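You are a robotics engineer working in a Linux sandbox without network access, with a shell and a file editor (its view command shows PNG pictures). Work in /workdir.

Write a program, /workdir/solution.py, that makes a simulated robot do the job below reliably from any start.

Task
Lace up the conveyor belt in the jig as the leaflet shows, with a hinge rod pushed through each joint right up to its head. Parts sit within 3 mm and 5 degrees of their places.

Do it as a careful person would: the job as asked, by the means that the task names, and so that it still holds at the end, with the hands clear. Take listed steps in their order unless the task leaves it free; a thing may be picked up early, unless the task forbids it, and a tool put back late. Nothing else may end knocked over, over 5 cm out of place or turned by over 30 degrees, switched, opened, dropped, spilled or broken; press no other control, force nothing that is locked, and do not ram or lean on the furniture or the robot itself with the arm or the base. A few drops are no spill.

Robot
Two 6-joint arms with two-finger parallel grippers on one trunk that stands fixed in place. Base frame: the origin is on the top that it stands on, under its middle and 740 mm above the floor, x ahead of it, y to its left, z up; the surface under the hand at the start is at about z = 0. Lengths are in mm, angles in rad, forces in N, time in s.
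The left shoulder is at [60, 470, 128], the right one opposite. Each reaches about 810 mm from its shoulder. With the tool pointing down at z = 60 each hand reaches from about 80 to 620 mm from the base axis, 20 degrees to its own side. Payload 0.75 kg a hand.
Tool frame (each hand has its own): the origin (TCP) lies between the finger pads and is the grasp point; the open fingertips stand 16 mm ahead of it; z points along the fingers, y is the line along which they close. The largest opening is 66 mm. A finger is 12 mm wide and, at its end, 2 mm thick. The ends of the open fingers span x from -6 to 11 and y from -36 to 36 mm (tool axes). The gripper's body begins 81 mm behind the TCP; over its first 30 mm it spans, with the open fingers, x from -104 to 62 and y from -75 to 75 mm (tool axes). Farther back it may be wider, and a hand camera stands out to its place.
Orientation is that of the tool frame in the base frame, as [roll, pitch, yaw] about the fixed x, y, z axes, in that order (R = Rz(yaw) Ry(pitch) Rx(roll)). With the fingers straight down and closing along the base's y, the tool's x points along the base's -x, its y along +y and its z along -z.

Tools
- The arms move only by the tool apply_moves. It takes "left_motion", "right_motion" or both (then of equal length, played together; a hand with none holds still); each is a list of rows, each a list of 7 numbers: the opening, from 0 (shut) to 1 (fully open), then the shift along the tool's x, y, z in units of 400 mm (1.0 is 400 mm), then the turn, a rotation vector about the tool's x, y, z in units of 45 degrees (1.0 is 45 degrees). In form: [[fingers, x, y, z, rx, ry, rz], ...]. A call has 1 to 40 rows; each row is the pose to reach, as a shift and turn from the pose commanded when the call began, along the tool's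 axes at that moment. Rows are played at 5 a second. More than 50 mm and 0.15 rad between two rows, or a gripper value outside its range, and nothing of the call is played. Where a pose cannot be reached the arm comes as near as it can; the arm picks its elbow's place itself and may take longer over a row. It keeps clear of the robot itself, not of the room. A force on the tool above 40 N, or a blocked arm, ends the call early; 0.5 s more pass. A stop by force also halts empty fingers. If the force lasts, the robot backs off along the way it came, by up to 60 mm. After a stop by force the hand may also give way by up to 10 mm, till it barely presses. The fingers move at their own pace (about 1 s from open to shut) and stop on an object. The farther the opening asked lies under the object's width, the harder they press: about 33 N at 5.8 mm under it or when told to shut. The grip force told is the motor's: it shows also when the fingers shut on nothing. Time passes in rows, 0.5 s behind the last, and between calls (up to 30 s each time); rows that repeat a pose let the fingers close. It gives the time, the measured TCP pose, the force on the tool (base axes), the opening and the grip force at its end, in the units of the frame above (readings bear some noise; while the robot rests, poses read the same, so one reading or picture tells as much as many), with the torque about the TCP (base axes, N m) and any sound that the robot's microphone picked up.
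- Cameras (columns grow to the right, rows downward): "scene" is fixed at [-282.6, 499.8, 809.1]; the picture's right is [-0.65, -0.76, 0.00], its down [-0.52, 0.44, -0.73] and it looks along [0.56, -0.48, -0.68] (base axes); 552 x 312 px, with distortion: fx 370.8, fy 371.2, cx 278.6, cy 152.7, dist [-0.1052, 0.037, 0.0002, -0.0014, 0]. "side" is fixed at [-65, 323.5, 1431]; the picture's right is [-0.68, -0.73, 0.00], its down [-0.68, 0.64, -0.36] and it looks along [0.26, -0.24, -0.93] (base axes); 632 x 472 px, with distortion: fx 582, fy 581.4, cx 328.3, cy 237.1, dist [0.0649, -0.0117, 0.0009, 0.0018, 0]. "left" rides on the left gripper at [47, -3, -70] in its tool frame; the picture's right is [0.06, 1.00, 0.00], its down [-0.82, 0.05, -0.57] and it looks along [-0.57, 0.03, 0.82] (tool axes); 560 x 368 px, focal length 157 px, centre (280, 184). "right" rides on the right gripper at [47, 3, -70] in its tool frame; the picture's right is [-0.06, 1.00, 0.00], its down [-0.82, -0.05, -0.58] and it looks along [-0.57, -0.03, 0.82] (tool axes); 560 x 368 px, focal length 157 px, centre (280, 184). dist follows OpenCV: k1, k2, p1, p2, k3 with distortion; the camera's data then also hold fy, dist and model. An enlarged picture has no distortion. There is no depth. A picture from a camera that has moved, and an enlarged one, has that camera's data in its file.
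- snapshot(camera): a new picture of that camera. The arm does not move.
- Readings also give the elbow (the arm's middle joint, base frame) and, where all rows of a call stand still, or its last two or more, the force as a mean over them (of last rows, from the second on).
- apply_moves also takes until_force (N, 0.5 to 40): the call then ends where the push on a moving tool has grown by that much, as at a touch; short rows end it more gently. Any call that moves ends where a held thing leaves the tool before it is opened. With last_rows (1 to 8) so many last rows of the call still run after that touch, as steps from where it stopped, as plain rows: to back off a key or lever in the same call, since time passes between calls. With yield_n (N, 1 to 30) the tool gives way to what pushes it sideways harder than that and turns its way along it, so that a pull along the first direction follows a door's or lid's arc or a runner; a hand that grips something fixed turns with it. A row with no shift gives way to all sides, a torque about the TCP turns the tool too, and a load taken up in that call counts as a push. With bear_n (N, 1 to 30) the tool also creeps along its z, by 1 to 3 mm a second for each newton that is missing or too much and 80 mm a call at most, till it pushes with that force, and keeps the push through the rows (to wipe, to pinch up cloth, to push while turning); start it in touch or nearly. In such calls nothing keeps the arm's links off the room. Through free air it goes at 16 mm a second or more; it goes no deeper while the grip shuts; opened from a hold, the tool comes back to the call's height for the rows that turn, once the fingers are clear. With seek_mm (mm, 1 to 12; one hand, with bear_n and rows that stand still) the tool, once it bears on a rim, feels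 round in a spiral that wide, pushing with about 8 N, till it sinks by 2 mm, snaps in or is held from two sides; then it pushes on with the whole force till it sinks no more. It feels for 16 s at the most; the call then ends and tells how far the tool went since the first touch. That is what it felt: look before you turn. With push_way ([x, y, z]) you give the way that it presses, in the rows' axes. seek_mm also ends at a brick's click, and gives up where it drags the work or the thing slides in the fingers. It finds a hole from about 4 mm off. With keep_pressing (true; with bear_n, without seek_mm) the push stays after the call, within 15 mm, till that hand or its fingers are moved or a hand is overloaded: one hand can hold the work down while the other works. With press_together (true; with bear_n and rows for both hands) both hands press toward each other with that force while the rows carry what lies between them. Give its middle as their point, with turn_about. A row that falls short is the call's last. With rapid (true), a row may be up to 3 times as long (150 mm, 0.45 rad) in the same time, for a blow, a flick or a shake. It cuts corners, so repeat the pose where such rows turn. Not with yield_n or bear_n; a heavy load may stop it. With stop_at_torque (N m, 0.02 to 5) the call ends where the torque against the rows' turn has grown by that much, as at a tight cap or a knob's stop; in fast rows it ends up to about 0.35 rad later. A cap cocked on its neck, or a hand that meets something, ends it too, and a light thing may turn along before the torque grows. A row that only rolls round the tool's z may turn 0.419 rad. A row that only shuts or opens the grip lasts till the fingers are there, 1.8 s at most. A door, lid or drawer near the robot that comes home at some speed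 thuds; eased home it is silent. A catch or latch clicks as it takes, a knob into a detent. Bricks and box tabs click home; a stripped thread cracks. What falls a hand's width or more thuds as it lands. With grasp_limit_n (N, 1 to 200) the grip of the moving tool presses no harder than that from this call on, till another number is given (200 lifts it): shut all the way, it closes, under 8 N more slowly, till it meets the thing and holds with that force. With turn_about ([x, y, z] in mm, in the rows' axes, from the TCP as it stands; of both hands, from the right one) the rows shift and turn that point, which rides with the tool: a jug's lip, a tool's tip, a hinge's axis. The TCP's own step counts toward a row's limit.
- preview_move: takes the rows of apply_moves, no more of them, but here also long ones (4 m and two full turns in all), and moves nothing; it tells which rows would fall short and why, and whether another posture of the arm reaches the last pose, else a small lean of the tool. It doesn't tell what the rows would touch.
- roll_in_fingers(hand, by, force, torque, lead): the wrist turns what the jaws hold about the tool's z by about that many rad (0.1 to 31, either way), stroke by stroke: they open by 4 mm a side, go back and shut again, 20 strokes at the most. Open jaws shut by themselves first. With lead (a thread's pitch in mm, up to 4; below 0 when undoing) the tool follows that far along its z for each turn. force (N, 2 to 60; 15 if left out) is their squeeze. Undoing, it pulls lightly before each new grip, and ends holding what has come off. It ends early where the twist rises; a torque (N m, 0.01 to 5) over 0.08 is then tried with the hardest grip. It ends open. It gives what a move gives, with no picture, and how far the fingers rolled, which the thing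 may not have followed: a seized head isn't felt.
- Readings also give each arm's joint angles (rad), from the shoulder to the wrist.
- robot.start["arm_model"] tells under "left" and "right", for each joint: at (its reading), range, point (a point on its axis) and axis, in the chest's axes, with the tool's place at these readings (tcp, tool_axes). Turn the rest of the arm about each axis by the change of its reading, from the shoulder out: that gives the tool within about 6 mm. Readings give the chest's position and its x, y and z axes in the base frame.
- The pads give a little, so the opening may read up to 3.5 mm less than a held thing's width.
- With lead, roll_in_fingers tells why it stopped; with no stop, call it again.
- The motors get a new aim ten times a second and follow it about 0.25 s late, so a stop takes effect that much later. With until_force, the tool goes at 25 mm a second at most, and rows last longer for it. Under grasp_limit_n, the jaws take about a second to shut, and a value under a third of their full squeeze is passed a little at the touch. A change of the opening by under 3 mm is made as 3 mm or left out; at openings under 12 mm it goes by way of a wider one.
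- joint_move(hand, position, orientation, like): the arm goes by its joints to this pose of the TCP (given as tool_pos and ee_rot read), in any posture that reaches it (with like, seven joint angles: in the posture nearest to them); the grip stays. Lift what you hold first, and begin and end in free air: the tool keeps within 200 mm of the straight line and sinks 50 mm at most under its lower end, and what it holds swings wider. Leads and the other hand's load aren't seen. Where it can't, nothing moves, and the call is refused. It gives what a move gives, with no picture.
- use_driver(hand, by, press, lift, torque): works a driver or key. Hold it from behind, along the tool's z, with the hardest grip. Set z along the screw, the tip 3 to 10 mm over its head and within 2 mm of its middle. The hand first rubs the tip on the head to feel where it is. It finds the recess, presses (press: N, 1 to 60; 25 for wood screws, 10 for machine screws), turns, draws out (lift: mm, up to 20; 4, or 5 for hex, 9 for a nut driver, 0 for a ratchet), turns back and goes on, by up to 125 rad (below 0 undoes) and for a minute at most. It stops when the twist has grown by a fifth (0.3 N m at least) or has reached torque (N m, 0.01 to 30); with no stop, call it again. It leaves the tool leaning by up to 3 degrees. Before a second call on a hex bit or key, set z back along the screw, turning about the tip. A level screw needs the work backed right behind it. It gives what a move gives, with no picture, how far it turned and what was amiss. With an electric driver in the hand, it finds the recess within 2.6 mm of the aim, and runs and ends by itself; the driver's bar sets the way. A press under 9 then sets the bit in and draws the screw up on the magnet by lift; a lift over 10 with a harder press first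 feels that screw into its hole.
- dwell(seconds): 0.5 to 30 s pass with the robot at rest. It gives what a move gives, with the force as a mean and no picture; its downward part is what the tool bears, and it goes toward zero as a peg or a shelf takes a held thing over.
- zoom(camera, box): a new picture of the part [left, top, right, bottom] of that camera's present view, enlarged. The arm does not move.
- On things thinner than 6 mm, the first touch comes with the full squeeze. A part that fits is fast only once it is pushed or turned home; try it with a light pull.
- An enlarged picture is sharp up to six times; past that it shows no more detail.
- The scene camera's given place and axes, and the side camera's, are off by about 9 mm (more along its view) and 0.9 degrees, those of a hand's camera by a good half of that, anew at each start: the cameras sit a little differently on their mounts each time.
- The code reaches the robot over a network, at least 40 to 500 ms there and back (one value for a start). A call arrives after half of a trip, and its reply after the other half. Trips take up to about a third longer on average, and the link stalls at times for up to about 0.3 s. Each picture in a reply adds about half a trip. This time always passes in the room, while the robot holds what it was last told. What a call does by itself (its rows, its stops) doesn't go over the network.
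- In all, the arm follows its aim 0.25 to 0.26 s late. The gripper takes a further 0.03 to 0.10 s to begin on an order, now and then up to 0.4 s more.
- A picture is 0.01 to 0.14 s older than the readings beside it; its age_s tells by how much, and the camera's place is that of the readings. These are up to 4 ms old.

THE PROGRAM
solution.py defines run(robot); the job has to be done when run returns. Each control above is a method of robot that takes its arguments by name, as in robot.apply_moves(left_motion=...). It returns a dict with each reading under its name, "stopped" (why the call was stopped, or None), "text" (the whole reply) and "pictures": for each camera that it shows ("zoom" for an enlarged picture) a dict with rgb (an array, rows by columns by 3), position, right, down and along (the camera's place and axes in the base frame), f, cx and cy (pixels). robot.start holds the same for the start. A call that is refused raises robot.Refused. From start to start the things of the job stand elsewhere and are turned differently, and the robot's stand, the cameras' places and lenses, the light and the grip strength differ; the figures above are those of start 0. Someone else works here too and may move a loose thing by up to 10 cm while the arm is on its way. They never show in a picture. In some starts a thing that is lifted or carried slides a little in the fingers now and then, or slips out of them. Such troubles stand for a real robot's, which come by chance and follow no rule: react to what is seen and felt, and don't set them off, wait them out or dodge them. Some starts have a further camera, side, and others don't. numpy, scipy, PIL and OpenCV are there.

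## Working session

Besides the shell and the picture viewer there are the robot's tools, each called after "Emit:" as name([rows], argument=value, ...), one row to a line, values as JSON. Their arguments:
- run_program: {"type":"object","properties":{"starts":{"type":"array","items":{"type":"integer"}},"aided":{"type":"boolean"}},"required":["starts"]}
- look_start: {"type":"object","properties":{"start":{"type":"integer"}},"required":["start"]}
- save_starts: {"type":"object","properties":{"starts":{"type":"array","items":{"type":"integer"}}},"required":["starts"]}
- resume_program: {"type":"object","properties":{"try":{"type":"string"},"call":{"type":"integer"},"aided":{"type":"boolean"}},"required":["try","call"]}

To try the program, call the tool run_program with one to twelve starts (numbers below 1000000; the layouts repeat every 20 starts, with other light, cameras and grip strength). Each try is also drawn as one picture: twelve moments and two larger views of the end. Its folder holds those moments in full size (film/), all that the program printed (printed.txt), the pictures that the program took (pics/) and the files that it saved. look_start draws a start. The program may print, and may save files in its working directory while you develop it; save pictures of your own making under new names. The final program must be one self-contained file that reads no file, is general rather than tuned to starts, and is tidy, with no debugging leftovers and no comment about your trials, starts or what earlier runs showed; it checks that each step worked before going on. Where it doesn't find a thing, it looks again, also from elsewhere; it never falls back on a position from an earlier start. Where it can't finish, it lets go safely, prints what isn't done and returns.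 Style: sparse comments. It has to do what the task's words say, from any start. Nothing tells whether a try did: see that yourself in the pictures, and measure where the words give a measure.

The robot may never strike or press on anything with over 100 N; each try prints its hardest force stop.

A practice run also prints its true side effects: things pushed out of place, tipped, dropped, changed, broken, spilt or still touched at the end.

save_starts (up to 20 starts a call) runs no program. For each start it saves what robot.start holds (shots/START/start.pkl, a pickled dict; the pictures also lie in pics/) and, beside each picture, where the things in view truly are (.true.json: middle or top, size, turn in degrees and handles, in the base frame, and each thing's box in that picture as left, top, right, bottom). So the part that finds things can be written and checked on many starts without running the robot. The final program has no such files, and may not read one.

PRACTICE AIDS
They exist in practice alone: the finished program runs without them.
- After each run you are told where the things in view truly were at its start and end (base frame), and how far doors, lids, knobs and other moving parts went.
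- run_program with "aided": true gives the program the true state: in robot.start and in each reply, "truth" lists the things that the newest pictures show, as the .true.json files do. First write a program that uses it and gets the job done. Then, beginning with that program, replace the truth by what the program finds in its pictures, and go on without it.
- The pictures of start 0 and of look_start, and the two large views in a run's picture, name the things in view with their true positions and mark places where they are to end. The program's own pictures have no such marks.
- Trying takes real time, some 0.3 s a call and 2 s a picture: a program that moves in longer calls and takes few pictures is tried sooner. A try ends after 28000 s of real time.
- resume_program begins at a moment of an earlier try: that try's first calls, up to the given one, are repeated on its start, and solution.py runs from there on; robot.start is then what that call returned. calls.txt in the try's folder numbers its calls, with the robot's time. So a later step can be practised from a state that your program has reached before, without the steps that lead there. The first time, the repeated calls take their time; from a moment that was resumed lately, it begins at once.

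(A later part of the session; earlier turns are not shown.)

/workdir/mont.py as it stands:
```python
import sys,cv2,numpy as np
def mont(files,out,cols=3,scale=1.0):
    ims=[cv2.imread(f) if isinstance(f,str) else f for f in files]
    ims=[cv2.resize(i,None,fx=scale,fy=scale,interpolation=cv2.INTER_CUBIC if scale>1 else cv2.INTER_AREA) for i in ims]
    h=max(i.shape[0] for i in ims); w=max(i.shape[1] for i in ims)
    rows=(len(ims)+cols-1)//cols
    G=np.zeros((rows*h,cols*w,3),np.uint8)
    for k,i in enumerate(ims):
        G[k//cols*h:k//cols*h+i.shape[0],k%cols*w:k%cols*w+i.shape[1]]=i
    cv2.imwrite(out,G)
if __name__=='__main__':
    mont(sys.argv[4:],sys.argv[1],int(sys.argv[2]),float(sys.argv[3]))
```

```bash
cd /workdir && cat src/b_view.py
```

```text
# ---------------------------------------------------------------- pictures

BLUE = 0.42


class View:
    """One hand picture. Poses named M are those of a thing in the camera's frame."""

    def __init__(self, picture, scale=1.0):
        rgb = picture["rgb"].astype(np.float32)
        self.size = rgb.shape[:2]
        self.f = np.array([picture["f"], picture.get("fy") or picture["f"]])
        self.centre = np.array([picture["cx"], picture["cy"]]) - 0.5
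        self.scale = scale
        self.light = rgb.mean(2)
        red, blue = rgb[..., 0] + 10, rgb[..., 2] + 10
        hue = np.log(blue / red)
        grey = hue[(abs(hue - 0.05) < 0.3) & (self.light > 70)]
        cast = np.float32(np.median(grey) if grey.size > 500 else 0.08)
        self.blue, self.tint = hue - cast, blue - red * np.exp(cast)
        self.white = self.light * np.exp(-1.5 * np.clip(self.blue, -0.15, 0.5))
        self.hidden = self.blank()

    def blank(self):
        return np.zeros(self.size, np.uint8)

    def pixels(self, points):
        return points[..., :2] / np.maximum(points[..., 2:], 2) * self.f + self.centre

    def paint(self, M, parts, mask=None):
        mask = self.blank() if mask is None else mask
        for part in parts:
            points = apply(M, part)
            if points[:, 2].max() > 5:
                corners = np.round(self.pixels(points) * 16).astype(np.int32)
                cv2.fillConvexPoly(mask, cv2.convexHull(corners), 1, shift=4)
        return mask

    def inside(self, uv, border=4):
        return np.all((uv > border) & (uv < np.array(self.size[::-1]) - 1 - border), axis=-1)

    def ground(self, M, middle, half, cell, z):
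        """Pixels of a square grid on a level plane; M is the base frame in the camera's."""
        y, x = np.mgrid[-half:half + 1, -half:half + 1] * cell
        points = apply(M, np.dstack([x + middle[0], y + middle[1], np.full(x.shape, z)]))
        return np.where(points[..., 2:] > 5, self.pixels(points), -10)

    def rod_along(self, M):
        """The head and the tip of a rod that lies along the x axis of M, or None. Both ends have to show."""
        x, y = np.mgrid[-130:131, -9:9.1:0.5]
        for _ in range(3):
            where = self.pixels(apply(M, np.dstack([x, y, 0 * x])))
            patch = np.log(ndimage.uniform_filter1d(sample(self.white, where), 3, axis=0) + 10)
            patch -= np.maximum(patch[:, :4].mean(1), patch[:, -4:].mean(1))[:, None]
            mass = np.maximum(patch - 0.03, 0)[70:-70] + 1e-6
            slope, offset = np.polyfit(x[70:-70, 0], (mass * y[0]).sum(1) / mass.sum(1), 1, w=mass.sum(1) ** 0.5)
            M = M @ flat(0, offset, 0, slope)
        total = np.cumsum(np.clip(patch[:, 15:22].mean(1) / 0.1, 0, 1) - 0.5)
        _, first, last = max((total[i + n] - total[i], i + 1, i + n + 1) for n in range(135, 181) for i in range(260 - n))
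        shown = sample(1 - self.hidden.astype(np.float32), where, cv2.BORDER_CONSTANT)[:, 18] > 0.5
        if first < 8 or last > 252 or not (shown[first - 5:first + 12].all() and shown[last - 12:last + 5].all()):
            return None
        bulk = np.maximum(patch, 0).sum(1)
        heads = [bulk[i - 3:i + 4].max() / max(patch[j - 3:j + 4, 15:22].mean(), 0.05)
                 for i, j in ((first + 3, first + 11), (last - 3, last - 11))]
        if max(heads) < 1.2 * min(heads):
            return None
        ends = apply(M, [[first - 130.5, 0, 0], [last - 130.5, 0, 0]])
        return ends if heads[0] > heads[1] else ends[::-1]

    def outline(self, M, parts, blocked):
        """Points on the visible silhouette: in the thing's frame, with their outward normals in the picture."""
        points, normals, weights, gap = [np.zeros((0, 3))], [np.zeros((0, 2))], [np.zeros(0)], 3 * self.scale
        for part in parts:
            seen = apply(M, part)
            if seen[:, 2].min() < 5:
                continue
            uv = self.pixels(seen)
            a = cv2.convexHull(uv.astype(np.float32), returnPoints=False)[:, 0]
            b = np.roll(a, -1)
            length = norm(uv[b] - uv[a], axis=1) + 1e-9
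            count = np.minimum(length / gap + 1, 120).astype(int)
            k = np.repeat(np.arange(len(a)), count)
            t = ((np.arange(len(k)) - (np.cumsum(count) - count)[k] + 0.5) / count[k])[:, None]
            points.append(part[a[k]] * (1 - t) + part[b[k]] * t)
            normals.append((uv[b] - uv[a])[k, ::-1] * [1, -1] / length[k, None])
            weights.append(np.minimum(length / count / gap, 1)[k])
        points, normals, weights = (np.concatenate(v) for v in (points, normals, weights))
        uv, along = self.pixels(apply(M, points)), normals[:, ::-1] * [1, -1]
        keep = self.inside(uv) & (weights > 0.1)
        own = self.paint(M, parts) | blocked
        for mask, offset in ((blocked, -2 * normals), (own, 2 * normals), (own, 2.5 * normals + 1.5 * along),
                             (own, 2.5 * normals - 1.5 * along)):
            u, v = np.round(np.where(keep[:, None], uv + offset, 0)).astype(int).T
            keep &= mask[v, u] == 0
        return points[keep], normals[keep], weights[keep]

    def best_of(self, candidates, outline, colour, depth):
        """Which of many poses has the most contrast across the outline."""
        points, normals, weights = outline
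        uv = self.pixels(points @ candidates[:, :3, :3].transpose(0, 2, 1) + candidates[:, None, :3, 3])
        image, full = (self.blue, 0.4) if colour == "blue" else (np.log(self.white + 10), 0.25)
        contrast = np.clip((sample(image, uv - depth * normals) - sample(image, uv + depth * normals)) / full, -1, 1)
        shown = sample(1 - self.hidden.astype(np.float32), uv + depth * normals, cv2.BORDER_CONSTANT)
        return np.argmax((contrast * shown) @ weights)

    def mouth(self, M):
        """Where a dark hole lies in the blue face through the origin of M, as y and z; or None."""
        y, z = np.mgrid[-72:73, -72:73] / 4
        where = self.pixels(apply(M, np.dstack([0 * y, y, z])))
        shown = sample(1 - self.hidden.astype(np.float32), where, cv2.BORDER_CONSTANT)
        radius, shade = np.hypot(y, z)[42:-42, 42:-42], np.log(sample(self.light, where) + 10)

        def mean(image, low, high):
            kernel = ((radius >= low) & (radius < high)).astype(np.float32)
            total, count = (cv2.matchTemplate(v, kernel, cv2.TM_CCORR) for v in (image * shown, shown))
            return np.where(count > 0.5 * kernel.sum(), total / (count + 1e-6), np.nan)

        depth = np.nan_to_num(mean(shade, 3.8, 6.5) - mean(shade, 0, 3.5)) * (mean(sample(self.blue, where), 3.8, 7) > BLUE)
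        i, j = np.unravel_index(depth.argmax(), depth.shape)
        say('mouth', f'{depth.max():.2f}', y[i + 30, 0], z[0, j + 30])  #D
        return (y[i + 30, 0], z[0, j + 30]) if depth.max() > 0.5 else None

    def edges(self, uv, normals, reach, colour):
        """How far along each normal the thing's edge lies; NaN where none is found."""
        t = np.arange(-reach - 3, reach + 3.01, 0.5)
        where = uv[:, None] + normals[:, None] * t[:, None]
        if colour == "blue":
            signal, blue = sample(self.tint, where), sample(self.blue, where)
            valid = (blue[:, :-12] > BLUE) & (blue[:, 12:] < BLUE) | (blue[:, 3:-9] > BLUE) & (blue[:, 9:-3] < BLUE)
        elif colour == "white":
            signal = sample(self.white, where)
            valid = (signal[:, 3:-9] > 70) & (signal[:, 3:-9] > 1.06 * signal[:, 9:-3])
        else:
            signal = -sample(self.light, where)
            valid = (signal[:, :-12] > -90) & (signal[:, 12:] < 1.5 * signal[:, :-12])
        slope = -ndimage.gaussian_filter1d(signal, 1.4, axis=1, order=1)
        left, mid, right = slope[:, 5:-7], slope[:, 6:-6], slope[:, 7:-5]
        valid &= (mid >= left) & (mid >= right) & (mid > 1)
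        best = np.argmax(valid * np.sqrt(abs(mid)) / (1 + (t[6:-6] / reach) ** 2), axis=1)
        left, mid, right, valid = (v[np.arange(len(uv)), best] for v in (left, mid, right, valid))
        fine = 0.25 * (right - left) / np.maximum(2 * mid - left - right, 1e-6)
        return np.where(valid, t[6 + best] + fine, np.nan)


def sample(image, where, border=cv2.BORDER_REPLICATE):
    where = where.astype(np.float32)
    return cv2.remap(image, where[..., 0], where[..., 1], cv2.INTER_LINEAR, borderMode=border)


class Fit:
    """Moves a pose M so that its outline meets the picture's edges, held back by a prior M0 with covariance S."""

    def __init__(self, view, outline, colour, M0, S, start=None, reaches=(6, 4, 3, 2)):
        self.M, self.share, self.count = M0 if start is None else start, 0.0, 0.0
        prior = np.zeros((7, 7))
        prior[:6, :6], prior[6, 6] = inv(S), (0.8 if colour == "white" else 0.25) ** -2
        swell = 0.0
        for reach in reaches:
            points, normals, weights = outline(self.M)
            if weights.sum() < 8:
                self.share = 0.0
                return
            uv = view.pixels(apply(self.M, points))
            offsets = view.edges(uv, normals, np.ceil(reach * np.sqrt(view.scale)), colour)
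            found = np.isfinite(offsets)
            targets = uv + normals * np.nan_to_num(offsets)[:, None]
            for tolerance in (reach / 3, reach / 4, reach / 5):
                seen = apply(self.M, points)
                error = ((targets - view.pixels(seen)) * normals).sum(1) - swell
                pull = normals * view.f / seen[:, 2:]
                pull = np.c_[pull, -(pull * seen[:, :2]).sum(1) / seen[:, 2]] @ self.M[:3, :3]
                J = np.c_[pull, np.cross(points, pull), np.ones(len(pull))]
                w = found * weights / (1 + (error / tolerance) ** 2 / view.scale) / (0.25 * view.scale)
                A, g = J.T @ (J * w[:, None]), J.T @ (w * error)
                d = solve(A + prior, g + prior @ np.r_[twist(inv(self.M) @ M0), -swell])
                self.M, swell = self.M @ step(d[:6]), swell + d[6]
                g, error = g - A @ d, error - J @ d
        good = found & (abs(error) < 0.8 * np.sqrt(view.scale))
        shadow = (sample(view.light, uv[None] - 2 * normals)[0] < 35) & ~good & (colour == "blue")
        self.count = weights[good].sum()
        self.share = self.count / (weights.sum() - 0.7 * weights[shadow].sum())
        coupling = A[:6, 6] / (A[6, 6] + prior[6, 6])
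        self.A = A[:6, :6] - np.outer(coupling, A[6, :6])
        self.g = g[:6] - coupling * (g[6] - prior[6, 6] * swell)
        change = twist(inv(M0) @ self.M)
        self.surprise = np.sqrt(change @ solve(S, change))
        self.points, self.good, self.swell = points, good, swell


def finger_edges(view, M, width):
    """The fingers' silhouette edges in the tool's frame, like View.outline."""
    points, normals = [], []
    for s in (1, -1):
        for a, b, count, sign in (([8.2, 3, 14], [11.9, 10.5, -4], 14, -1), ([5.4, -.14, 16], [0, -.14, 16], 6, 1),
                                  ([-2.8, .1, 13.6], [-22.9, 5.75, -42], 24, 1)):
            line = (np.linspace(a, b, count) + [0, width / 2, 0]) * [1, s, 1]
            along = np.gradient(view.pixels(apply(M, line)), axis=0) * s * sign
            points.append(line)
            normals.append(along[:, ::-1] * [-1, 1] / norm(along, axis=1)[:, None])
    points, normals = np.vstack(points), np.vstack(normals)
    keep = view.inside(view.pixels(apply(M, points)))
    return points[keep], normals[keep], np.ones(keep.sum())


def camera_mount(view, side, width):
    """The camera's pose in the tool's frame, from where it sees the open fingers."""
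    nominal = np.eye(4)
    nominal[:3, :3] = Rotation.from_euler("xyz", [-35.12, 0, 90 - 3.44 * SIDES[side]], degrees=True).as_matrix()
    nominal[:3, 3] = 47.15, -2.8 * SIDES[side], -70.05
    M0 = inv(nominal)
    points, normals, _ = finger_edges(view, M0, width)
    grid = np.mgrid[-13:13.1:1.3, -13:13.1:1.3, -20:20.1:2.5].reshape(3, -1).T
    uv = view.pixels(apply(M0, points) + grid[:, None])
    shade, across = np.log(view.light + 20), normals * 2 * view.scale
    contrast = np.minimum(sample(shade, uv + across) - sample(shade, uv - across), 0.5).sum(1)
    start = shift(*grid[contrast.argmax()]) @ M0
    fit = Fit(view, lambda M: finger_edges(view, M, width), "dark", start, spread(5, 0.008), reaches=(5, 4, 3, 2))
    return inv(fit.M), fit.share
```

```bash
cd /workdir && cat src/c_map.py src/z_debug.py sm.sh build.py
```

```text
# ---------------------------------------------------------------- the map

LYING = {"blue": spread((40, 40, 0.3), (0.003, 0.003, 0.2)), "white": spread((30, 30, 0.3), (0.001, 0.004, 0.1))}
FALLEN = {"blue": spread(8, 0.12), "white": spread((15, 15, 10), (0.001, 0.1, 0.1))}
JOINT_OFFSET = np.array([.025, .04, .04, .06, .06, .05])
JOINT_DRIFT = np.array([.005, .009, .009, .010, .010, .010])


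def ridges(white, cell):
    brush = cv2.getStructuringElement(cv2.MORPH_ELLIPSE, (int(7.5 / cell) * 2 + 1,) * 2)
    return np.clip(cv2.morphologyEx(np.log(cv2.blur(white, (3, 3)) + 10), cv2.MORPH_TOPHAT, brush) / 0.15, 0, 1)


def resting(kind, roll, pitch=0.0):
    """The pose of a module that is rolled about its length and touches the ground."""
    T = turn(0, pitch) @ turn(1, roll) @ shift(z=-THICK / 2)
    return shift(z=-apply(T, np.vstack(SHAPES[kind]))[:, 2].min()) @ T


class Thing:
    def __init__(self, kind, block=None, fallen=False):
        self.kind, self.block, self.fallen, self.base = kind, block, fallen, np.eye(4)
        self.slot, self.fin, self.seen, self.pinned = None, 0.0, None, False
        self.colour, self.middle = ("white", [ROD_LENGTH / 2, 0, 0]) if kind == "rod" else ("blue", [0, 0, THICK / 2])

    @property
    def parts(self):
        return SHAPES[self.kind]

    @property
    def hull(self):
        """A flat module is given room for a fin until it has been seen to have none."""
        return HULLS["flight" if self.kind == "flat" and self.slot is None and self.fin > -10 else self.kind]


class Map:
    """A Kalman filter over the things' poses and the errors of the arms' joint readings."""

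    def __init__(self):
        self.x, self.P = np.zeros(0), np.zeros((0, 0))
        self.things, self.jig, self.falls = [], None, []

    def block(self, variances):
        n = len(self.x)
        self.x, self.P = np.r_[self.x, np.zeros(len(variances))], np.pad(self.P, (0, len(variances)))
        self.P[n:, n:] = np.diag(variances)
        return np.arange(n, len(self.x))

    def put(self, thing, T, S, beside=None):
        """Sets a thing's pose; beside another thing, it shares that one's error."""
        b = thing.block
        thing.base, self.x[b], self.P[b], self.P[:, b] = T, 0, 0, 0
        if beside:
            A = inv(self.pose(beside)) @ T
            J = np.transpose([twist(inv(A) @ step(e) @ A) for e in 1e-5 * np.eye(6)]) / 1e-5
            self.P[b] = J @ self.P[beside.block]
            self.P[:, b] = self.P[:, beside.block] @ J.T
        self.loosen(thing, S)

    def loosen(self, thing, S):
        self.P[np.ix_(thing.block, thing.block)] += S

    def drift(self, block, travel):
        keep = np.exp(-0.02 - travel / 1.5)
        self.x[block] *= keep
        self.P[block] *= keep
        self.P[:, block] *= keep
        self.P[block, block] += JOINT_DRIFT ** 2 * (1 - keep ** 2)

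    def pose(self, thing):
        return thing.base @ step(self.x[thing.block])

    def middle(self, thing):
        return apply(self.pose(thing), thing.middle)

    def camera(self, view):
        return view.arm.tool(view.q) @ view.arm.mount

    def relative(self, view, thing):
        return inv(self.camera(view)) @ self.pose(thing)

    def floor_at(self, p):
        x, y, _ = apply(inv(self.pose(self.jig)), p) if self.jig else (np.inf, 0, 0)
        return PLATE_Z if -237 < x < 55 and -82 < y < 88 else 0.0

    def on_jig(self, thing):
        return any(p[2] > PLATE_Z - 4 and self.floor_at(p) for p in apply(self.pose(thing), thing.hull[0][::3]))

    def near_fall(self, p):
        return any(norm(p[:2] - place[:2]) < 200 for place in self.falls)

    # ------------------------------------------------------------ room

    def terrain(self, skip=None):
        """Boxes that stand on the table and cover what lies on it, each with the base frame in its own."""
        boxes = []
        for thing in self.things:
            if thing is not skip:
                T = self.pose(thing)
                level = inv(flat(T[0, 3], T[1, 3], 0, yaw_of(T) if thing.kind == "rod" else heading_of(T)))
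                for points in (apply(level @ T, part) for part in thing.hull):
                    boxes.append((level, np.r_[points.min(0)[:2], -30], points.max(0)))
        if self.jig:
            J = inv(self.pose(self.jig))
            boxes += [(J, [-237, 76.5, -60], [55, 89, 15]), (J, [0, -72, -60], [55, 72, 23])]
            if skip is None or apply(self.pose(skip), skip.hull[0])[:, 2].min() < PLATE_Z - 4:
                boxes.append((J, [-237, -82, -60], [55, 89, 1]))
        return boxes

    def backdrop_gap(self, points):
        """Room before the leaflet and the wall. Their places are only known roughly, so it counts for less."""
        if not self.jig:
            return np.inf
        points = apply(inv(self.pose(self.jig)), points)
        leaflet = box_gap(apply(inv(shift(55, 0, -PLATE_Z) @ turn(1, 0.47)), points), [0, -350, 0], [200, 195, 300])
        return 8 + 0.3 * min(leaflet, 250 - points[:, 0].max())

    def gap(self, points, terrain):
        return min(self.backdrop_gap(points), body_gap(points) + 8,
                   *(box_gap(apply(frame, points), low, high) for frame, low, high in terrain))

    @staticmethod
    def rise(points, terrain, floor):
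        """How far points have to be lifted to pass over everything."""
        lifts = [0.0, floor - points[:, 2].min()]
        for frame, low, high in terrain:
            local = apply(frame, points)
            over = np.all((local > np.subtract(low, 16)) & (local < np.add(high, 16)), axis=1)
            lifts.append(high[2] + 13 - local[over, 2].min(initial=np.inf))
        return max(lifts)

    # ------------------------------------------------------------ measuring

    def linearise(self, view, thing):
        M, H = self.relative(view, thing), np.zeros((6, len(self.x)))
        back = inv(M)
        for i in np.r_[view.arm.offset, thing.block]:
            self.x[i] += 1e-5
            H[:, i] = twist(back @ self.relative(view, thing)) / 1e-5
            self.x[i] -= 1e-5
        H[:, view.arm.wander] = H[:, view.arm.offset]
        return M, H

    def blocked(self, view, thing, T):
        """What may hide the outline of a thing at T, or has its colour."""
        mask, eye = view.hidden.copy(), inv(self.camera(view))
        for other in self.things:
            if other is not thing and other.kind != "rod" and not (thing.fallen and thing.kind == "rod"):
                view.paint(eye @ self.pose(other), other.parts, mask)
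            if other.pinned:
                view.paint(eye @ self.pose(other) @ BORE, [barrel((-HEAD - 1, 5.5), (0, 5.5))], mask)
        if thing.kind == "end":
            view.paint(eye @ T, [CLAMP] + FENCE, mask)
        elif self.jig and not (thing.fallen and apply(T, thing.hull[0])[:, 2].max() > PLATE_Z + 3):
            view.paint(eye @ self.pose(self.jig), [CLAMP] + FENCE + PLATE * bool(T[2, 3] < PLATE_Z - 3), mask)
        return cv2.dilate(mask, np.ones((3, 3)))

    def measure(self, view, thing, start=None):
        M, H = self.linearise(view, thing)
        view.floor = spread(0.1 + 0.001 * norm(M[:3, 3]), 0.003)
        S = H @ self.P @ H.T + view.floor
        blocked = self.blocked(view, thing, self.pose(thing))
        reach = np.clip(2.5 * np.sqrt(np.trace(S[:3, :3])) * view.f[0] / norm(M[:3, 3]) / np.sqrt(view.scale), 5, 10)
        reaches = (5, 4, 3, 2) if start is not None else (reach, reach, 4, 3, 2)
        return Fit(view, lambda M: view.outline(M, thing.parts, blocked), thing.colour, M, S, start, reaches)

    def fuse(self, view, thing, fit):
        soften = inv(np.eye(6) + fit.A @ view.floor)
        A, g, x0 = soften @ fit.A, soften @ fit.g, self.x.copy()
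        for _ in range(3):
            M, H = self.linearise(view, thing)
            gain = self.P @ H.T @ inv(np.eye(6) + A @ H @ self.P @ H.T)
            self.x = x0 + gain @ (g - A @ (twist(inv(fit.M) @ M) + H @ (x0 - self.x)))
        self.P -= gain @ A @ H @ self.P
        self.P = (self.P + self.P.T) / 2
        thing.seen = view
        if thing.kind in ("flat", "flight") and thing.slot is None:
            self.tell_kind(view, thing, fit.M)

    def sight_bore(self, view, module):
        """Takes the mouth of a module's bore as a measurement across the line of sight."""
        M = self.relative(view, module)
        found = view.mouth(M @ BORE)
        if found is None:
            return False
        M = M @ BORE @ shift(0, *found) @ inv(BORE)
        across = np.linalg.svd([inv(M)[:3, 3] - BORE[:3, 3]])[2][1:]
        J = np.c_[across, np.cross(BORE[:3, 3], across)] / 0.3
        view.floor = spread(0.1, 0.001)
        self.fuse(view, module, SimpleNamespace(M=M, A=J.T @ J, g=np.zeros(6)))
        MARKS.append(view.pixels(apply(M @ BORE, barrel((0, 3.6)))))  #D
        return True

    def protrusion(self, view, module):
        """How far the head of the rod in a module's bore stands off; None if no head shows there."""
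        M, head = self.relative(view, module) @ BORE @ shift(-HEAD), SHAPES["rod"][:1]
        gaps = np.arange(-3, 60, 0.5)
        candidates = np.array([M @ shift(-gap) for gap in gaps])
        start = candidates[view.best_of(candidates, view.outline(M @ shift(-15), head, view.blank()), "white", 3)]
        fit = Fit(view, lambda M: view.outline(M, head, view.hidden), "white", start, spread((2, 1, 0.3), 0.01))
        FITS.append((view, fit)); say('head', f'{fit.share:.2f} n {fit.count:.0f}', twist(inv(M) @ fit.M)[:3])  #D
        return -(inv(M) @ fit.M)[0, 3] if fit.share > 0.5 else None

    def tell_kind(self, view, thing, M):
        body = cv2.dilate(view.paint(M, SHAPES["flat"]), np.ones((4, 4))) | self.blocked(view, thing, self.pose(thing))
        fin = (cv2.erode(view.paint(M, [FIN]), np.ones((3, 3))) > 0) & (body == 0)
        thing.fin += np.clip(np.sum(np.where(view.blue[fin] > BLUE, 1, -1)) / view.scale ** 2, -100, 100)
        if abs(thing.fin) > 15:
            thing.kind = "flight" if thing.fin > 0 else "flat"

    def tell_way(self, view, rod, fit):
        """Turns a rod end for end in the map if its outline fits clearly better so."""
        blocked = self.blocked(view, rod, self.pose(rod))
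        other = Fit(view, lambda M: view.outline(M, rod.parts, blocked), "white", fit.M @ END_FOR_END, spread((3, 1, 0.3), 0.004))
        view.notes.append(f'rev:{other.share:.2f}/{other.count:.0f}')  #D
        if other.share < fit.share + 0.05 or other.count < max(fit.count, 25):
            return fit
        say('REVERSED', desc(self.pose(rod)).round())  #D
        self.put(rod, self.pose(rod) @ END_FOR_END, (FALLEN if rod.fallen else LYING)["white"])
        return self.measure(view, rod, other.M)

    def exposed(self, view, thing, M=None):
        """The share of a thing's points that lie in the picture and not behind the fingers."""
        points = apply(self.relative(view, thing) if M is None else M, np.vstack(thing.parts))
        uv = view.pixels(points)
        u, v = uv[view.inside(uv) & (points[:, 2] > 5)].astype(int).T
        return np.sum(view.hidden[v, u] == 0) / len(points)

    def track(self, view, thing):
        if self.exposed(view, thing) < (0.25 if thing.slot is None else 0.1) or norm(self.relative(view, thing)[:3, 3]) > 520:
            return
        fit = self.measure(view, thing)
        if fit.share and not (fit.share > 0.75 and fit.surprise < 5):
            start = self.match(view, thing, self.pose(thing), 22, np.radians([-6, -3, 0, 3, 6]))[1]
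            fit = self.measure(view, thing, inv(self.camera(view)) @ start)
        if thing.kind == "rod" and 0.5 < fit.share < 0.95:
            fit = self.tell_way(view, thing, fit)
        if fit.share > 0.62 and fit.count > 10 and fit.surprise < 6:
            self.fuse(view, thing, fit)

    # ------------------------------------------------------------ finding

    def match(self, view, thing, T, radius, turns):
        """Template search over places near T, in the picture as laid flat on the plane of the thing."""
        C, cell, middle = self.camera(view), 1.0 if thing.kind == "rod" else 2.5, apply(T, thing.middle)
        half, margin, z = int(100 / cell), int(radius / cell), middle[2]
        where = view.ground(inv(C), middle, half + margin, cell, z)
        if thing.kind == "rod":
            evidence = 2 * ridges(sample(view.white, where), cell) - 1
        else:
            evidence = np.clip((sample(view.blue, where) - BLUE) * 6, -1, 1)
        taken = view.hidden if thing.kind == "end" else self.blocked(view, thing, T)
        evidence *= sample(1 - taken.astype(np.float32), where, cv2.BORDER_CONSTANT)
        best = (-1.0, T)
        for angle in turns:
            turned = shift(*middle) @ turn(2, angle) @ shift(*-middle) @ T
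            shape = np.zeros((2 * half + 1, 2 * half + 1), np.float32)
            for part, value in [(p, 1) for p in thing.parts] + [(CLAMP, 0)] * (thing.kind == "end"):
                rays = apply(turned, part) - C[:3, 3]
                cast = C[:2, 3] + rays[:, :2] * (z - C[2, 3]) / np.minimum(rays[:, 2:], -1)
                corners = np.round(((cast - middle[:2]) / cell + half) * 16).astype(np.int32)
                cv2.fillConvexPoly(shape, cv2.convexHull(corners), value, shift=4)
            template = (1.5 * shape - 0.5 * cv2.dilate(shape, np.ones((7, 7)))) / max(shape.sum(), 1) ** 0.5
            _, score, _, (i, j) = cv2.minMaxLoc(cv2.matchTemplate(evidence, template, cv2.TM_CCORR))
            if score > best[0]:
                best = (score, shift((i - margin) * cell, (j - margin) * cell) @ turned)
        return best

    def adopt(self, view, kind, T, fallen=False):
        """Takes a thing at T into the map if the picture bears it out."""
        thing = Thing(kind, self.block(np.zeros(6)), fallen)
        self.put(thing, T, (FALLEN if fallen else LYING)[thing.colour])
        fit = self.measure(view, thing, self.relative(view, thing))
        if (fit.share < 0.75 or fit.count < (12 if kind == "end" else 20) or fit.surprise > 5
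                or self.exposed(view, thing, fit.M) < 0.6):
            self.x, self.P = self.x[:-6], self.P[:-6, :-6]
            return False
        self.fuse(view, thing, fit)
        self.things = [t for t in self.things if t.slot is not None or t.colour != thing.colour or t.seen is view
                       or norm(self.middle(t) - self.middle(thing)) > (18 if kind == "rod" else 40)]
        self.things.append(thing)
        if kind == "end":
            self.jig, thing.slot = thing, 0
        return True

    def fresh_patch(self, view, tried):
        """The nearest blue patch that nothing in the map explains: its pixels, place and area."""
        C, known, patches = self.camera(view), view.hidden | tried, []
        for thing in self.things:
            if thing.kind != "rod" and (thing.seen is view or thing.slot is not None):
                view.paint(self.relative(view, thing), thing.parts, known)
        fresh = (view.blue > BLUE) & (cv2.dilate(known, np.ones((7, 7))) == 0)
        count, labels, stats, centres = cv2.connectedComponentsWithStats(fresh.astype(np.uint8))
        for k in range(1, count):
            ray = C[:3, :3] @ np.r_[(centres[k] - view.centre) / view.f, 1]
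            depth = (10 - C[2, 3]) / min(ray[2], -1e-3)
            p = C[:3, 3] + depth * ray
            area = stats[k, cv2.CC_STAT_AREA] * (depth / view.f[0]) ** 2
            if area > 1000 and -ray[2] > 0.6 * norm(ray) and -100 < p[0] < 720 and abs(p[1]) < 600:
                patches.append((depth * norm(ray), k, p, area))
        if patches:
            _, k, p, area = min(patches)
            return labels == k, p, area

    def discover_modules(self, view):
        tried = view.blank()
        for _ in range(10):
            patch = self.fresh_patch(view, tried)
            if patch is None:
                return
            pixels, p, area = patch
            options = []
            for kind in ("flat", "flight") + ("end",) * (self.jig is None):
                turns = np.radians(np.arange(-40, 41, 5) if kind == "end" else np.arange(0, 180, 7.5))
                T = flat(p[0], p[1], PLATE_Z if kind == "end" else self.floor_at(p), 0)
                options.append((*self.match(view, Thing(kind), T, 50 if area < 12000 else 110, turns), kind))
            options.sort(key=lambda o: -o[0])
            if self.near_fall(p):
                found = self.adopt(view, *self.fallen_module(view, options[0][1]), fallen=True)
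            else:
                found = any(self.adopt(view, kind, T) for _, T, kind in options[:2])
            if not found:
                tried[pixels] = 1

    def fallen_module(self, view, level):
        """The kind and pose of a module near a level guess, which may lean, stand on edge or lie on its back."""
        C, options, fits = self.camera(view), [], []
        turns = np.radians([a + b for a in (0, 180) for b in (-14, -7, 0, 7, 14)])
        for kind, roll, pitch in product(("flat", "flight"), np.radians(np.arange(0, 181, 30)), (0, 0.24, -0.24)):
            if kind == "flat" or roll < 2.2:
                thing = Thing(kind, fallen=True)
                options.append((*self.match(view, thing, level @ resting(kind, roll, pitch), 40, turns), thing))
        for _, T, thing in sorted(options, key=lambda o: -o[0])[:10]:
            blocked = self.blocked(view, thing, T)
            fit = Fit(view, lambda M: view.outline(M, thing.parts, blocked), "blue", inv(C) @ T, spread(12, 0.2),
                      reaches=(8, 6, 4, 3, 2))
            fits.append((fit.count * fit.share ** 3, thing.kind, C @ fit.M))
            say('   fallen', thing.kind, desc(T).round(), desc(C @ fit.M).round(), f'{_:.1f} {fit.share:.2f} {fit.count:.0f}')  #D
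        return max(fits, key=lambda f: f[0])[1:]

    def discover_rods(self, view):
        C, half, cell = self.camera(view), 170, 1.5
        middle = C[:3, 3] + 0.25 * (C[2, 3] - RACK_Z) * C[:3, 2]
        where = view.ground(inv(C), middle, half, cell, RACK_Z)
        known = view.hidden.copy()
        for thing in self.things:
            if thing.kind == "rod" and thing.seen is view:
                view.paint(self.relative(view, thing), thing.parts, known)
        free = sample(1 - cv2.dilate(known, np.ones((5, 5))).astype(np.float32), where, cv2.BORDER_CONSTANT)
        evidence = ridges(sample(view.white, where), cell) * free
        score, angles = np.zeros_like(evidence), np.zeros_like(evidence)
        for angle in np.arange(0, 180, 2.0):
            warp = cv2.getRotationMatrix2D((half, half), angle, 1)
            level = cv2.warpAffine(evidence, warp, evidence.shape)
            line, longer = (cv2.blur(level, (n, 3), borderType=cv2.BORDER_CONSTANT) for n in (101, 131))
            line -= 0.6 * (131 * longer - 101 * line) / 30 + (np.roll(line, 6, 0) + np.roll(line, -6, 0)) / 2
            line = cv2.warpAffine(line, warp, evidence.shape, flags=cv2.INTER_LINEAR | cv2.WARP_INVERSE_MAP)
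            angles[line > score], score = angle, np.maximum(score, line)
        found = []
        while score.max() > 0.45 and len(found) < 8:
            at = np.array(cv2.minMaxLoc(score)[3])
            angle = np.radians(angles[at[1], at[0]])
            found.append(view.rod_along(inv(C) @ flat(*middle[:2] + (at - half) * cell, RACK_Z, angle)))
            ends = at + np.outer([80, -80], [np.cos(angle), np.sin(angle)])
            cv2.line(score, *map(tuple, ends.astype(int).tolist()), 0, 14)
        for ends in (ends for ends in found if ends is not None):
            C = self.camera(view)
            rays = ends @ C[:3, :3].T
            rays *= (RACK_Z - C[2, 3]) / rays[:, 2:]
            fallen = self.near_fall(C[:3, 3] + rays.mean(0))
            head, tip = C[:3, 3] + rays * (ROD_LENGTH / norm(rays[1] - rays[0]) if fallen else 1)
            T = flat(*(head + tip) / 2, np.arctan2(*(tip - head)[1::-1])) @ shift(-ROD_LENGTH / 2)
            self.adopt(view, "rod", T, fallen)


import pickle, traceback, os, warnings
warnings.simplefilter('ignore')
np.set_printoptions(suppress=True, linewidth=200, precision=1)
LOG, SHOTS, FITS, LINES, REPLIES, MARKS = [], [], [], [], [], []
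SAVE = True
def say(*a):
    LINES.append(' '.join(str(x) for x in a))
def desc(T): return np.r_[T[:3,3],Rotation.from_matrix(T[:3,:3]).as_euler('xyz',degrees=True)].round(2)
_measure = Map.measure
def measure(self, view, thing, start=None):
    fit = _measure(self, view, thing, start); FITS.append((view, fit))
    view.__dict__.setdefault('notes', []).append(f"{thing.kind}{thing.slot if thing.slot is not None else ''}{'*' if start is not None else ''}:{fit.share:.2f}/{fit.count:.0f}" + (f"/s{fit.surprise:.1f}" if fit.share else ''))
    return fit
Map.measure = measure
def shown(job, view):
    n = len(SHOTS); im = SHOTS[-1][1]['rgb'][..., ::-1].copy()
    if not hasattr(view, 'told'): say(f'  [{n}] call {len(REPLIES) - 1}', view.arm.side[0], *[x for x in getattr(view, 'notes', []) if '0.00/0' not in x])
    view.told = True
    for m in MARKS: cv2.polylines(im, [np.round(m * 16).astype(np.int32)], True, (0, 255, 255), 1, cv2.LINE_AA, 4)
    MARKS.clear()
    for v, f in FITS:
        if v is view and f.share:
            for u, g in zip(v.pixels(apply(f.M, f.points)), f.good):
                cv2.circle(im, tuple(np.round(u * 16).astype(int).tolist()), 8, (0, 255, 0) if g else (0, 0, 255), -1, cv2.LINE_AA, 4)
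    cv2.putText(im, str(n), (5, 360), 0, .7, (0, 255, 255), 2)
    if SAVE: cv2.imwrite(f'v{n:03d}.jpg', im, [cv2.IMWRITE_JPEG_QUALITY, 92])
    FITS[:] = [x for x in FITS if x[0] is view]
    if len(SHOTS) > 1: SHOTS[-2] = None
class Tap:
    def __init__(s, robot): s.r = robot; s.start = robot.start; s.Refused = robot.Refused; REPLIES.append(('start', {}, robot.start))
    def __getattr__(s, name):
        def call(**kw):
            r = getattr(s.r, name)(**kw); REPLIES.append((name, kw, r))
            if name == 'apply_moves' and (r['stopped'] or 'short' in r['text']): say('STOP', len(REPLIES) - 1, r['stopped'], r['text'][:300])
            return r
        return call
_run = run
def run(robot):
    try: _run(Tap(robot))
    except Exception: say(traceback.format_exc()); print('EXC', traceback.format_exc()[-300:])
    finally:
        open('log.txt', 'w').write('\n'.join(LINES) + '\n'); pickle.dump((REPLIES, LOG), open('rec.pkl', 'wb'))
#!/bin/bash
# summary of runs: sm.sh 019
for d in /workdir/runs/$1_start*; do echo "== $(basename $d): $(tail -1 $d/printed.txt | cut -c1-100)"; grep -E "^(SETBACK|REVERSED|DROP|STOP|found|aside|Trace|[A-Za-z]*Error)" $d/log.txt | grep -v "slipped out" | cut -c1-100 | uniq -c | head -${2:-16}
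echo "slides:$(grep -E '^(seen|slide [-0-9])' $d/log.txt | awk '/^seen/{printf " "; next} {printf "|"}') looks: $(grep -c '^joint' $d/log.txt) gaps: $(grep '^gap' $d/log.txt | awk '{printf "%s ", substr($2,1,4)}') $(grep ^stretch $d/log.txt | cut -c1-14)"; done
import glob,sys,re
final='final' in sys.argv
s=''.join(open(f).read() for f in sorted(glob.glob('/workdir/src/[a-%s]_*.py'%('y' if final else 'z'))))
if final: s=''.join(l for l in s.splitlines(True) if not l.rstrip().endswith('#D'))
open('/workdir/solution.py','w').write(s);compile(s,'solution.py','exec');print(len(s.splitlines()),'lines')
```

```bash
cd /workdir && cp -r src src_bak3 && ls runs | tail -15 && grep -n -A45 "^rod" runs/023_start58/log.txt | sed -n '/tip/,$p' | grep -n "" | sed -n 1,5p; awk '/^rod/{n++} n==3' runs/023_start58/log.txt | cut -c1-200 | head -80
```

```text
022_start31
022_start32
022_start33
023_start40
023_start41
023_start42
023_start43
023_start45
023_start46
023_start47
023_start48
023_start53
023_start55
023_start56
023_start58
1:54-tip [-11.3  -4.1  25.4  -0.3  -0.3  -1. ]
2:55-  [22] call 59 r
3:56-mouth 1.06 0.75 0.25
4:57-bore [-29.9  -1.1   3.2   0.1   0.   -0.2]
5:58-hold 1.00 n 69 [ 0.1 -0.  -0.1 -0.  -0.1  0. ] w 5.0
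rod [ 260. -414.   25.    0.    0.  103.] 0.0 cost 5
route [62.5]
  [68] call 232 r rod:1.00/81/s0.6 rod:1.00/33/s0.3 rod:1.00/45/s1.1 flight4:0.87/11/s0.6 flat5:1.00/10/s0.6
  [69] call 234 r rod:1.00/85/s0.5 rod:0.88/25/s1.4 rev:0.48/13 rod:0.87/35/s0.6 rev:0.62/21 flight4:0.80/12/s1.0 flat5:1.00/10/s0.7
  [70] call 237 r rod:1.00/87/s0.5 rod:0.93/26/s1.7 rev:0.34/8 rod:0.89/32/s0.9 rev:0.57/17 flight4:0.55/8/s1.7 flight4*:0.55/8/s1.7 flat5:0.91/10/s0.7
pick err [ 0.3 -0.1 -0.5] [ 260.3 -414.6   24.9    0.     0.1  103. ]
width 5.0
route [42.2]
  [71] call 241 r flat3:1.00/16/s0.9 flat2:1.00/15/s0.2 flight4:1.00/16/s0.8 flat5:0.92/64/s1.2 end0:1.00/11/s1.5
joint 3 [ 0.3 -0.2 -0.8]
hold 0.99 n 66 [-0.7  0.2  0.4 -0.   0.1 -0.5] w 5.0
  [72] call 243 r
tip [-10.   -2.   24.5   0.   -0.   -0.8]
  [73] call 245 r
mouth 0.97 0.25 -0.25
bore [-31.2  -0.9   4.5   0.1  -0.   -0.2]
hold 1.00 n 62 [ 0.2 -0.  -0.  -0.   3.2 -0. ] w 5.0
  [74] call 249 r flat2:0.78/6/s0.8
mouth 1.09 0.0 0.25
aimed [-8.7  0.1 -9.3  0.2  3.4 -0.1]
in 8 0 0 -7.3 [-6.3, -19.5, 1.2]
in 8 0 1.5 0.4 [-6.2, -11.9, 0.7]
in 8 1.5 0 0.9 [-5.2, -12.9, 0.7]
in 8 -1.5 0 11.3 [-3.7, -3.1, -0.3]
in 24 0 0 26.9 [-4.8, -5.5, 0.0]
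in 43 0 0 45.9 [-4.9, -5.8, 0.9]
in 62 0 0 64.0 [-3.8, -5.2, 0.0]
in 81 0 0 83.9 [-3.9, -6.7, 0.9]
in 100 0 0 101.8 [-3.7, -7.6, 2.3]
in 117 0 0 116.7 [-4.1, -8.5, 3.8]
route [40.]
  [75] call 267 r flat3:1.00/17/s0.3 flat2:1.00/12/s0.3 flight4:0.90/15/s1.4 flight1:1.00/9/s0.3 flat5:0.98/15/s0.9
head 0.56 n 5 [-40.3   0.1   0. ]
gap 40.33005247231973 True
push 53 [ 0.9  0.6 -0.6] [-4.4, -5.5, -0.1]
push 45 [ 0.1  0.3 -0.7] [-3.7, -4.7, -0.1]
push 3 [1.4 0.5 0.5] [-3.9, -5.0, 0.4]
push -5 [ 7.9 -0.9 -0.2] [-6.7, -17.3, 6.9]
route [39.4]
  [76] call 275 r flat3:0.77/17/s0.8 flat2:1.00/11/s0.6 flight4:1.00/15/s0.5 flight1:1.00/10/s0.3 flat5:1.00/18/s0.6
head 1.00 n 13 [1.6 0.3 0. ]
gap -1.626621874286375 True
```

```bash
cd /workdir && grep -h "^aimed" runs/02[0-3]_start*/log.txt | tr -d '[]' | awk '{print $2,$3,$4,$6,$7}' > /tmp/aimed.txt; python - <<'E'
import numpy as np
a=np.loadtxt('/tmp/aimed.txt');print(len(a));print(np.percentile(a,[0,1,5,25,50,75,95,99,100],axis=0).round(1))
print(a[np.hypot(a[:,1],a[:,2])>2])
E
```

```text
172
[[-14.7  -4.6 -31.9  -4.5  -1.1]
 [-12.9  -2.3  -9.3  -1.3  -0.6]
 [-10.3  -1.2  -1.9  -0.3  -0.4]
 [ -9.6  -0.4  -0.4  -0.1  -0.1]
 [ -9.2   0.1   0.2   0.   -0. ]
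 [ -8.7   0.7   0.6   0.1   0.2]
 [ -7.9   1.5   1.4   0.6   0.4]
 [ -7.4   1.8   3.9   3.4   0.4]
 [ -7.3   2.1  11.7  13.2   0.5]]
[[-12.7   1.1   2.7  -0.7   0.1]
 [ -8.5   1.5  -1.6  -0.1   0.1]
 [ -9.8   0.4  -5.3   2.7   0.1]
 [ -8.6   0.3  -8.7   3.4  -0. ]
 [-14.7  -0.3 -31.9  13.2  -0.1]
 [ -9.8  -4.6  -1.9   0.4   0.1]
 [ -8.9  -2.    0.1  -0.2  -0.4]
 [ -9.1  -0.3  -7.3   2.1   0.1]
 [-10.1  -2.3  11.7  -4.5  -0.6]
 [ -9.8   1.3   6.7  -2.9   0.4]
 [ -7.9  -1.7   2.   -0.    0. ]
 [ -9.9   0.3  -5.9   2.1   0.1]
 [ -7.5   1.8  -1.    0.2  -0.1]
 [ -8.5  -0.   -9.4   3.4  -0.2]
 [ -8.8  -1.1  -6.5   2.5  -0.5]
 [ -9.2   2.1  -1.9   0.2   0.2]
 [ -9.   -2.3   0.2  -0.2  -0.6]
 [ -8.7   0.1  -9.3   3.4  -0.1]]
```

```bash
cd /workdir && python mont.py /tmp/m.png 3 1 runs/023_start58/v072.jpg runs/023_start58/v073.jpg runs/023_start58/v074.jpg runs/023_start58/v075.jpg runs/023_start58/v076.jpg runs/023_start58/v084.jpg; tail -50 runs/023_start58/log.txt | cut -c1-160
```

```text
push 49 [ 1.2 -0.4 -0.5] [-1.4, -4.8, 0.8]
push 41 [-0.   0.5  0.4] [-2.6, -5.8, 0.3]
push 3 [-0.3 -0.1  0.3] [-2.3, -6.4, 0.7]
push -5 [ 5.8 -1.1  0.6] [-4.3, -14.2, 4.0]
route [60.8]
  [94] call 357 r flat5:0.99/61/s0.6 flight4:1.00/11/s0.2 flat3:1.00/10/s1.5
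head 1.00 n 14 [-0.2 -0.2  0. ]
gap 0.18629582535761102 True
route [63.3]
route [37.8]
  [95] call 361 l flat5:0.84/88/s1.4 flight4:1.00/20/s0.5
stretch [-0.1 -0.5  0.1 -0.  -0.   0. ]
route [51.9]
route [24.2]
  [96] call 367 r flight1:1.00/10/s0.3 end0:1.00/13/s0.5 flat2:1.00/12/s0.6
head 1.00 n 14 [-0.3 -0.1  0. ]
gap 0.292389015742053 True
route [21.5]
  [97] call 369 r flat2:1.00/11/s0.3 flight1:1.00/9/s0.4 flat3:0.77/9/s0.9 end0:1.00/12/s0.2
head 1.00 n 14 [-0.4 -0.6  0. ]
gap 0.4187840329642398 False
route [32.4]
  [98] call 371 r flat3:0.75/8/s0.5 flat2:1.00/11/s0.6 flight4:0.73/11/s1.0 flight4*:0.93/11/s0.7 flight1:1.00/8/s0.2 flat5:1.00/16/s0.9
head 0.42 n 6 [-3.4 -0.7 -0. ]
gap None True
push 55 [ 0.9 -0.2 -0.7] [-2.8, -5.4, 0.3]
push 47 [ 0.2 -0.2 -0.8] [-3.3, -5.2, -0.6]
push 3 [0.5 0.7 0.4] [-2.6, -4.6, 0.1]
push -5 [7.  0.7 0.1] [-7.7, -14.2, 5.1]
route [39.3]
  [99] call 379 r flat3:0.29/7/s0.7 flat3*:0.55/8/s0.8 flat2:0.93/10/s0.3 flight4:1.00/11/s0.2 flight1:1.00/8/s0.2 flat5:1.00/15/s0.4
head 0.51 n 7 [-3.6 -1.2 -0. ]
gap 3.5852196623943406 False
push 17 [ 1.7 -1.1  0.9] [-3.3, -5.8, 0.4]
push 9 [-0.1  0.3  0.9] [-4.1, -5.8, -0.2]
push 3 [-0.5 -0.6 -0.2] [-1.9, -4.6, 1.3]
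push -10 [11.5 -1.3 -1.6] [-9.8, -19.5, 8.7]
route [39.]
  [100] call 387 r flat3:0.23/7/s0.5 flat3*:0.56/6/s0.5 flat2:0.93/10/s0.5 flight4:0.93/10/s0.2 flight1:1.00/8/s0.2 flat5:1.00/13/s0.3 end0:1.00/8/s0.3
head 0.94 n 12 [2.5 3.4 0. ]
gap -2.484821079574001 False
route [42.9]
  [101] call 389 r flight4:0.80/11/s0.4 flat3:0.49/11/s0.6 flat3*:0.98/12/s0.6 flat5:0.98/60/s0.5 flat2:1.00/9/s0.7
head 1.00 n 14 [-0.6  0.3  0. ]
gap 0.6333442325048679 True
route [52.4]
  [102] call 391 r flat5:0.99/60/s0.5 flight4:1.00/10/s0.2 flat3:0.91/9/s0.5
head 1.00 n 13 [-0.4 -0.4  0. ]
gap 0.42271540863495005 True
route [61.4]
```

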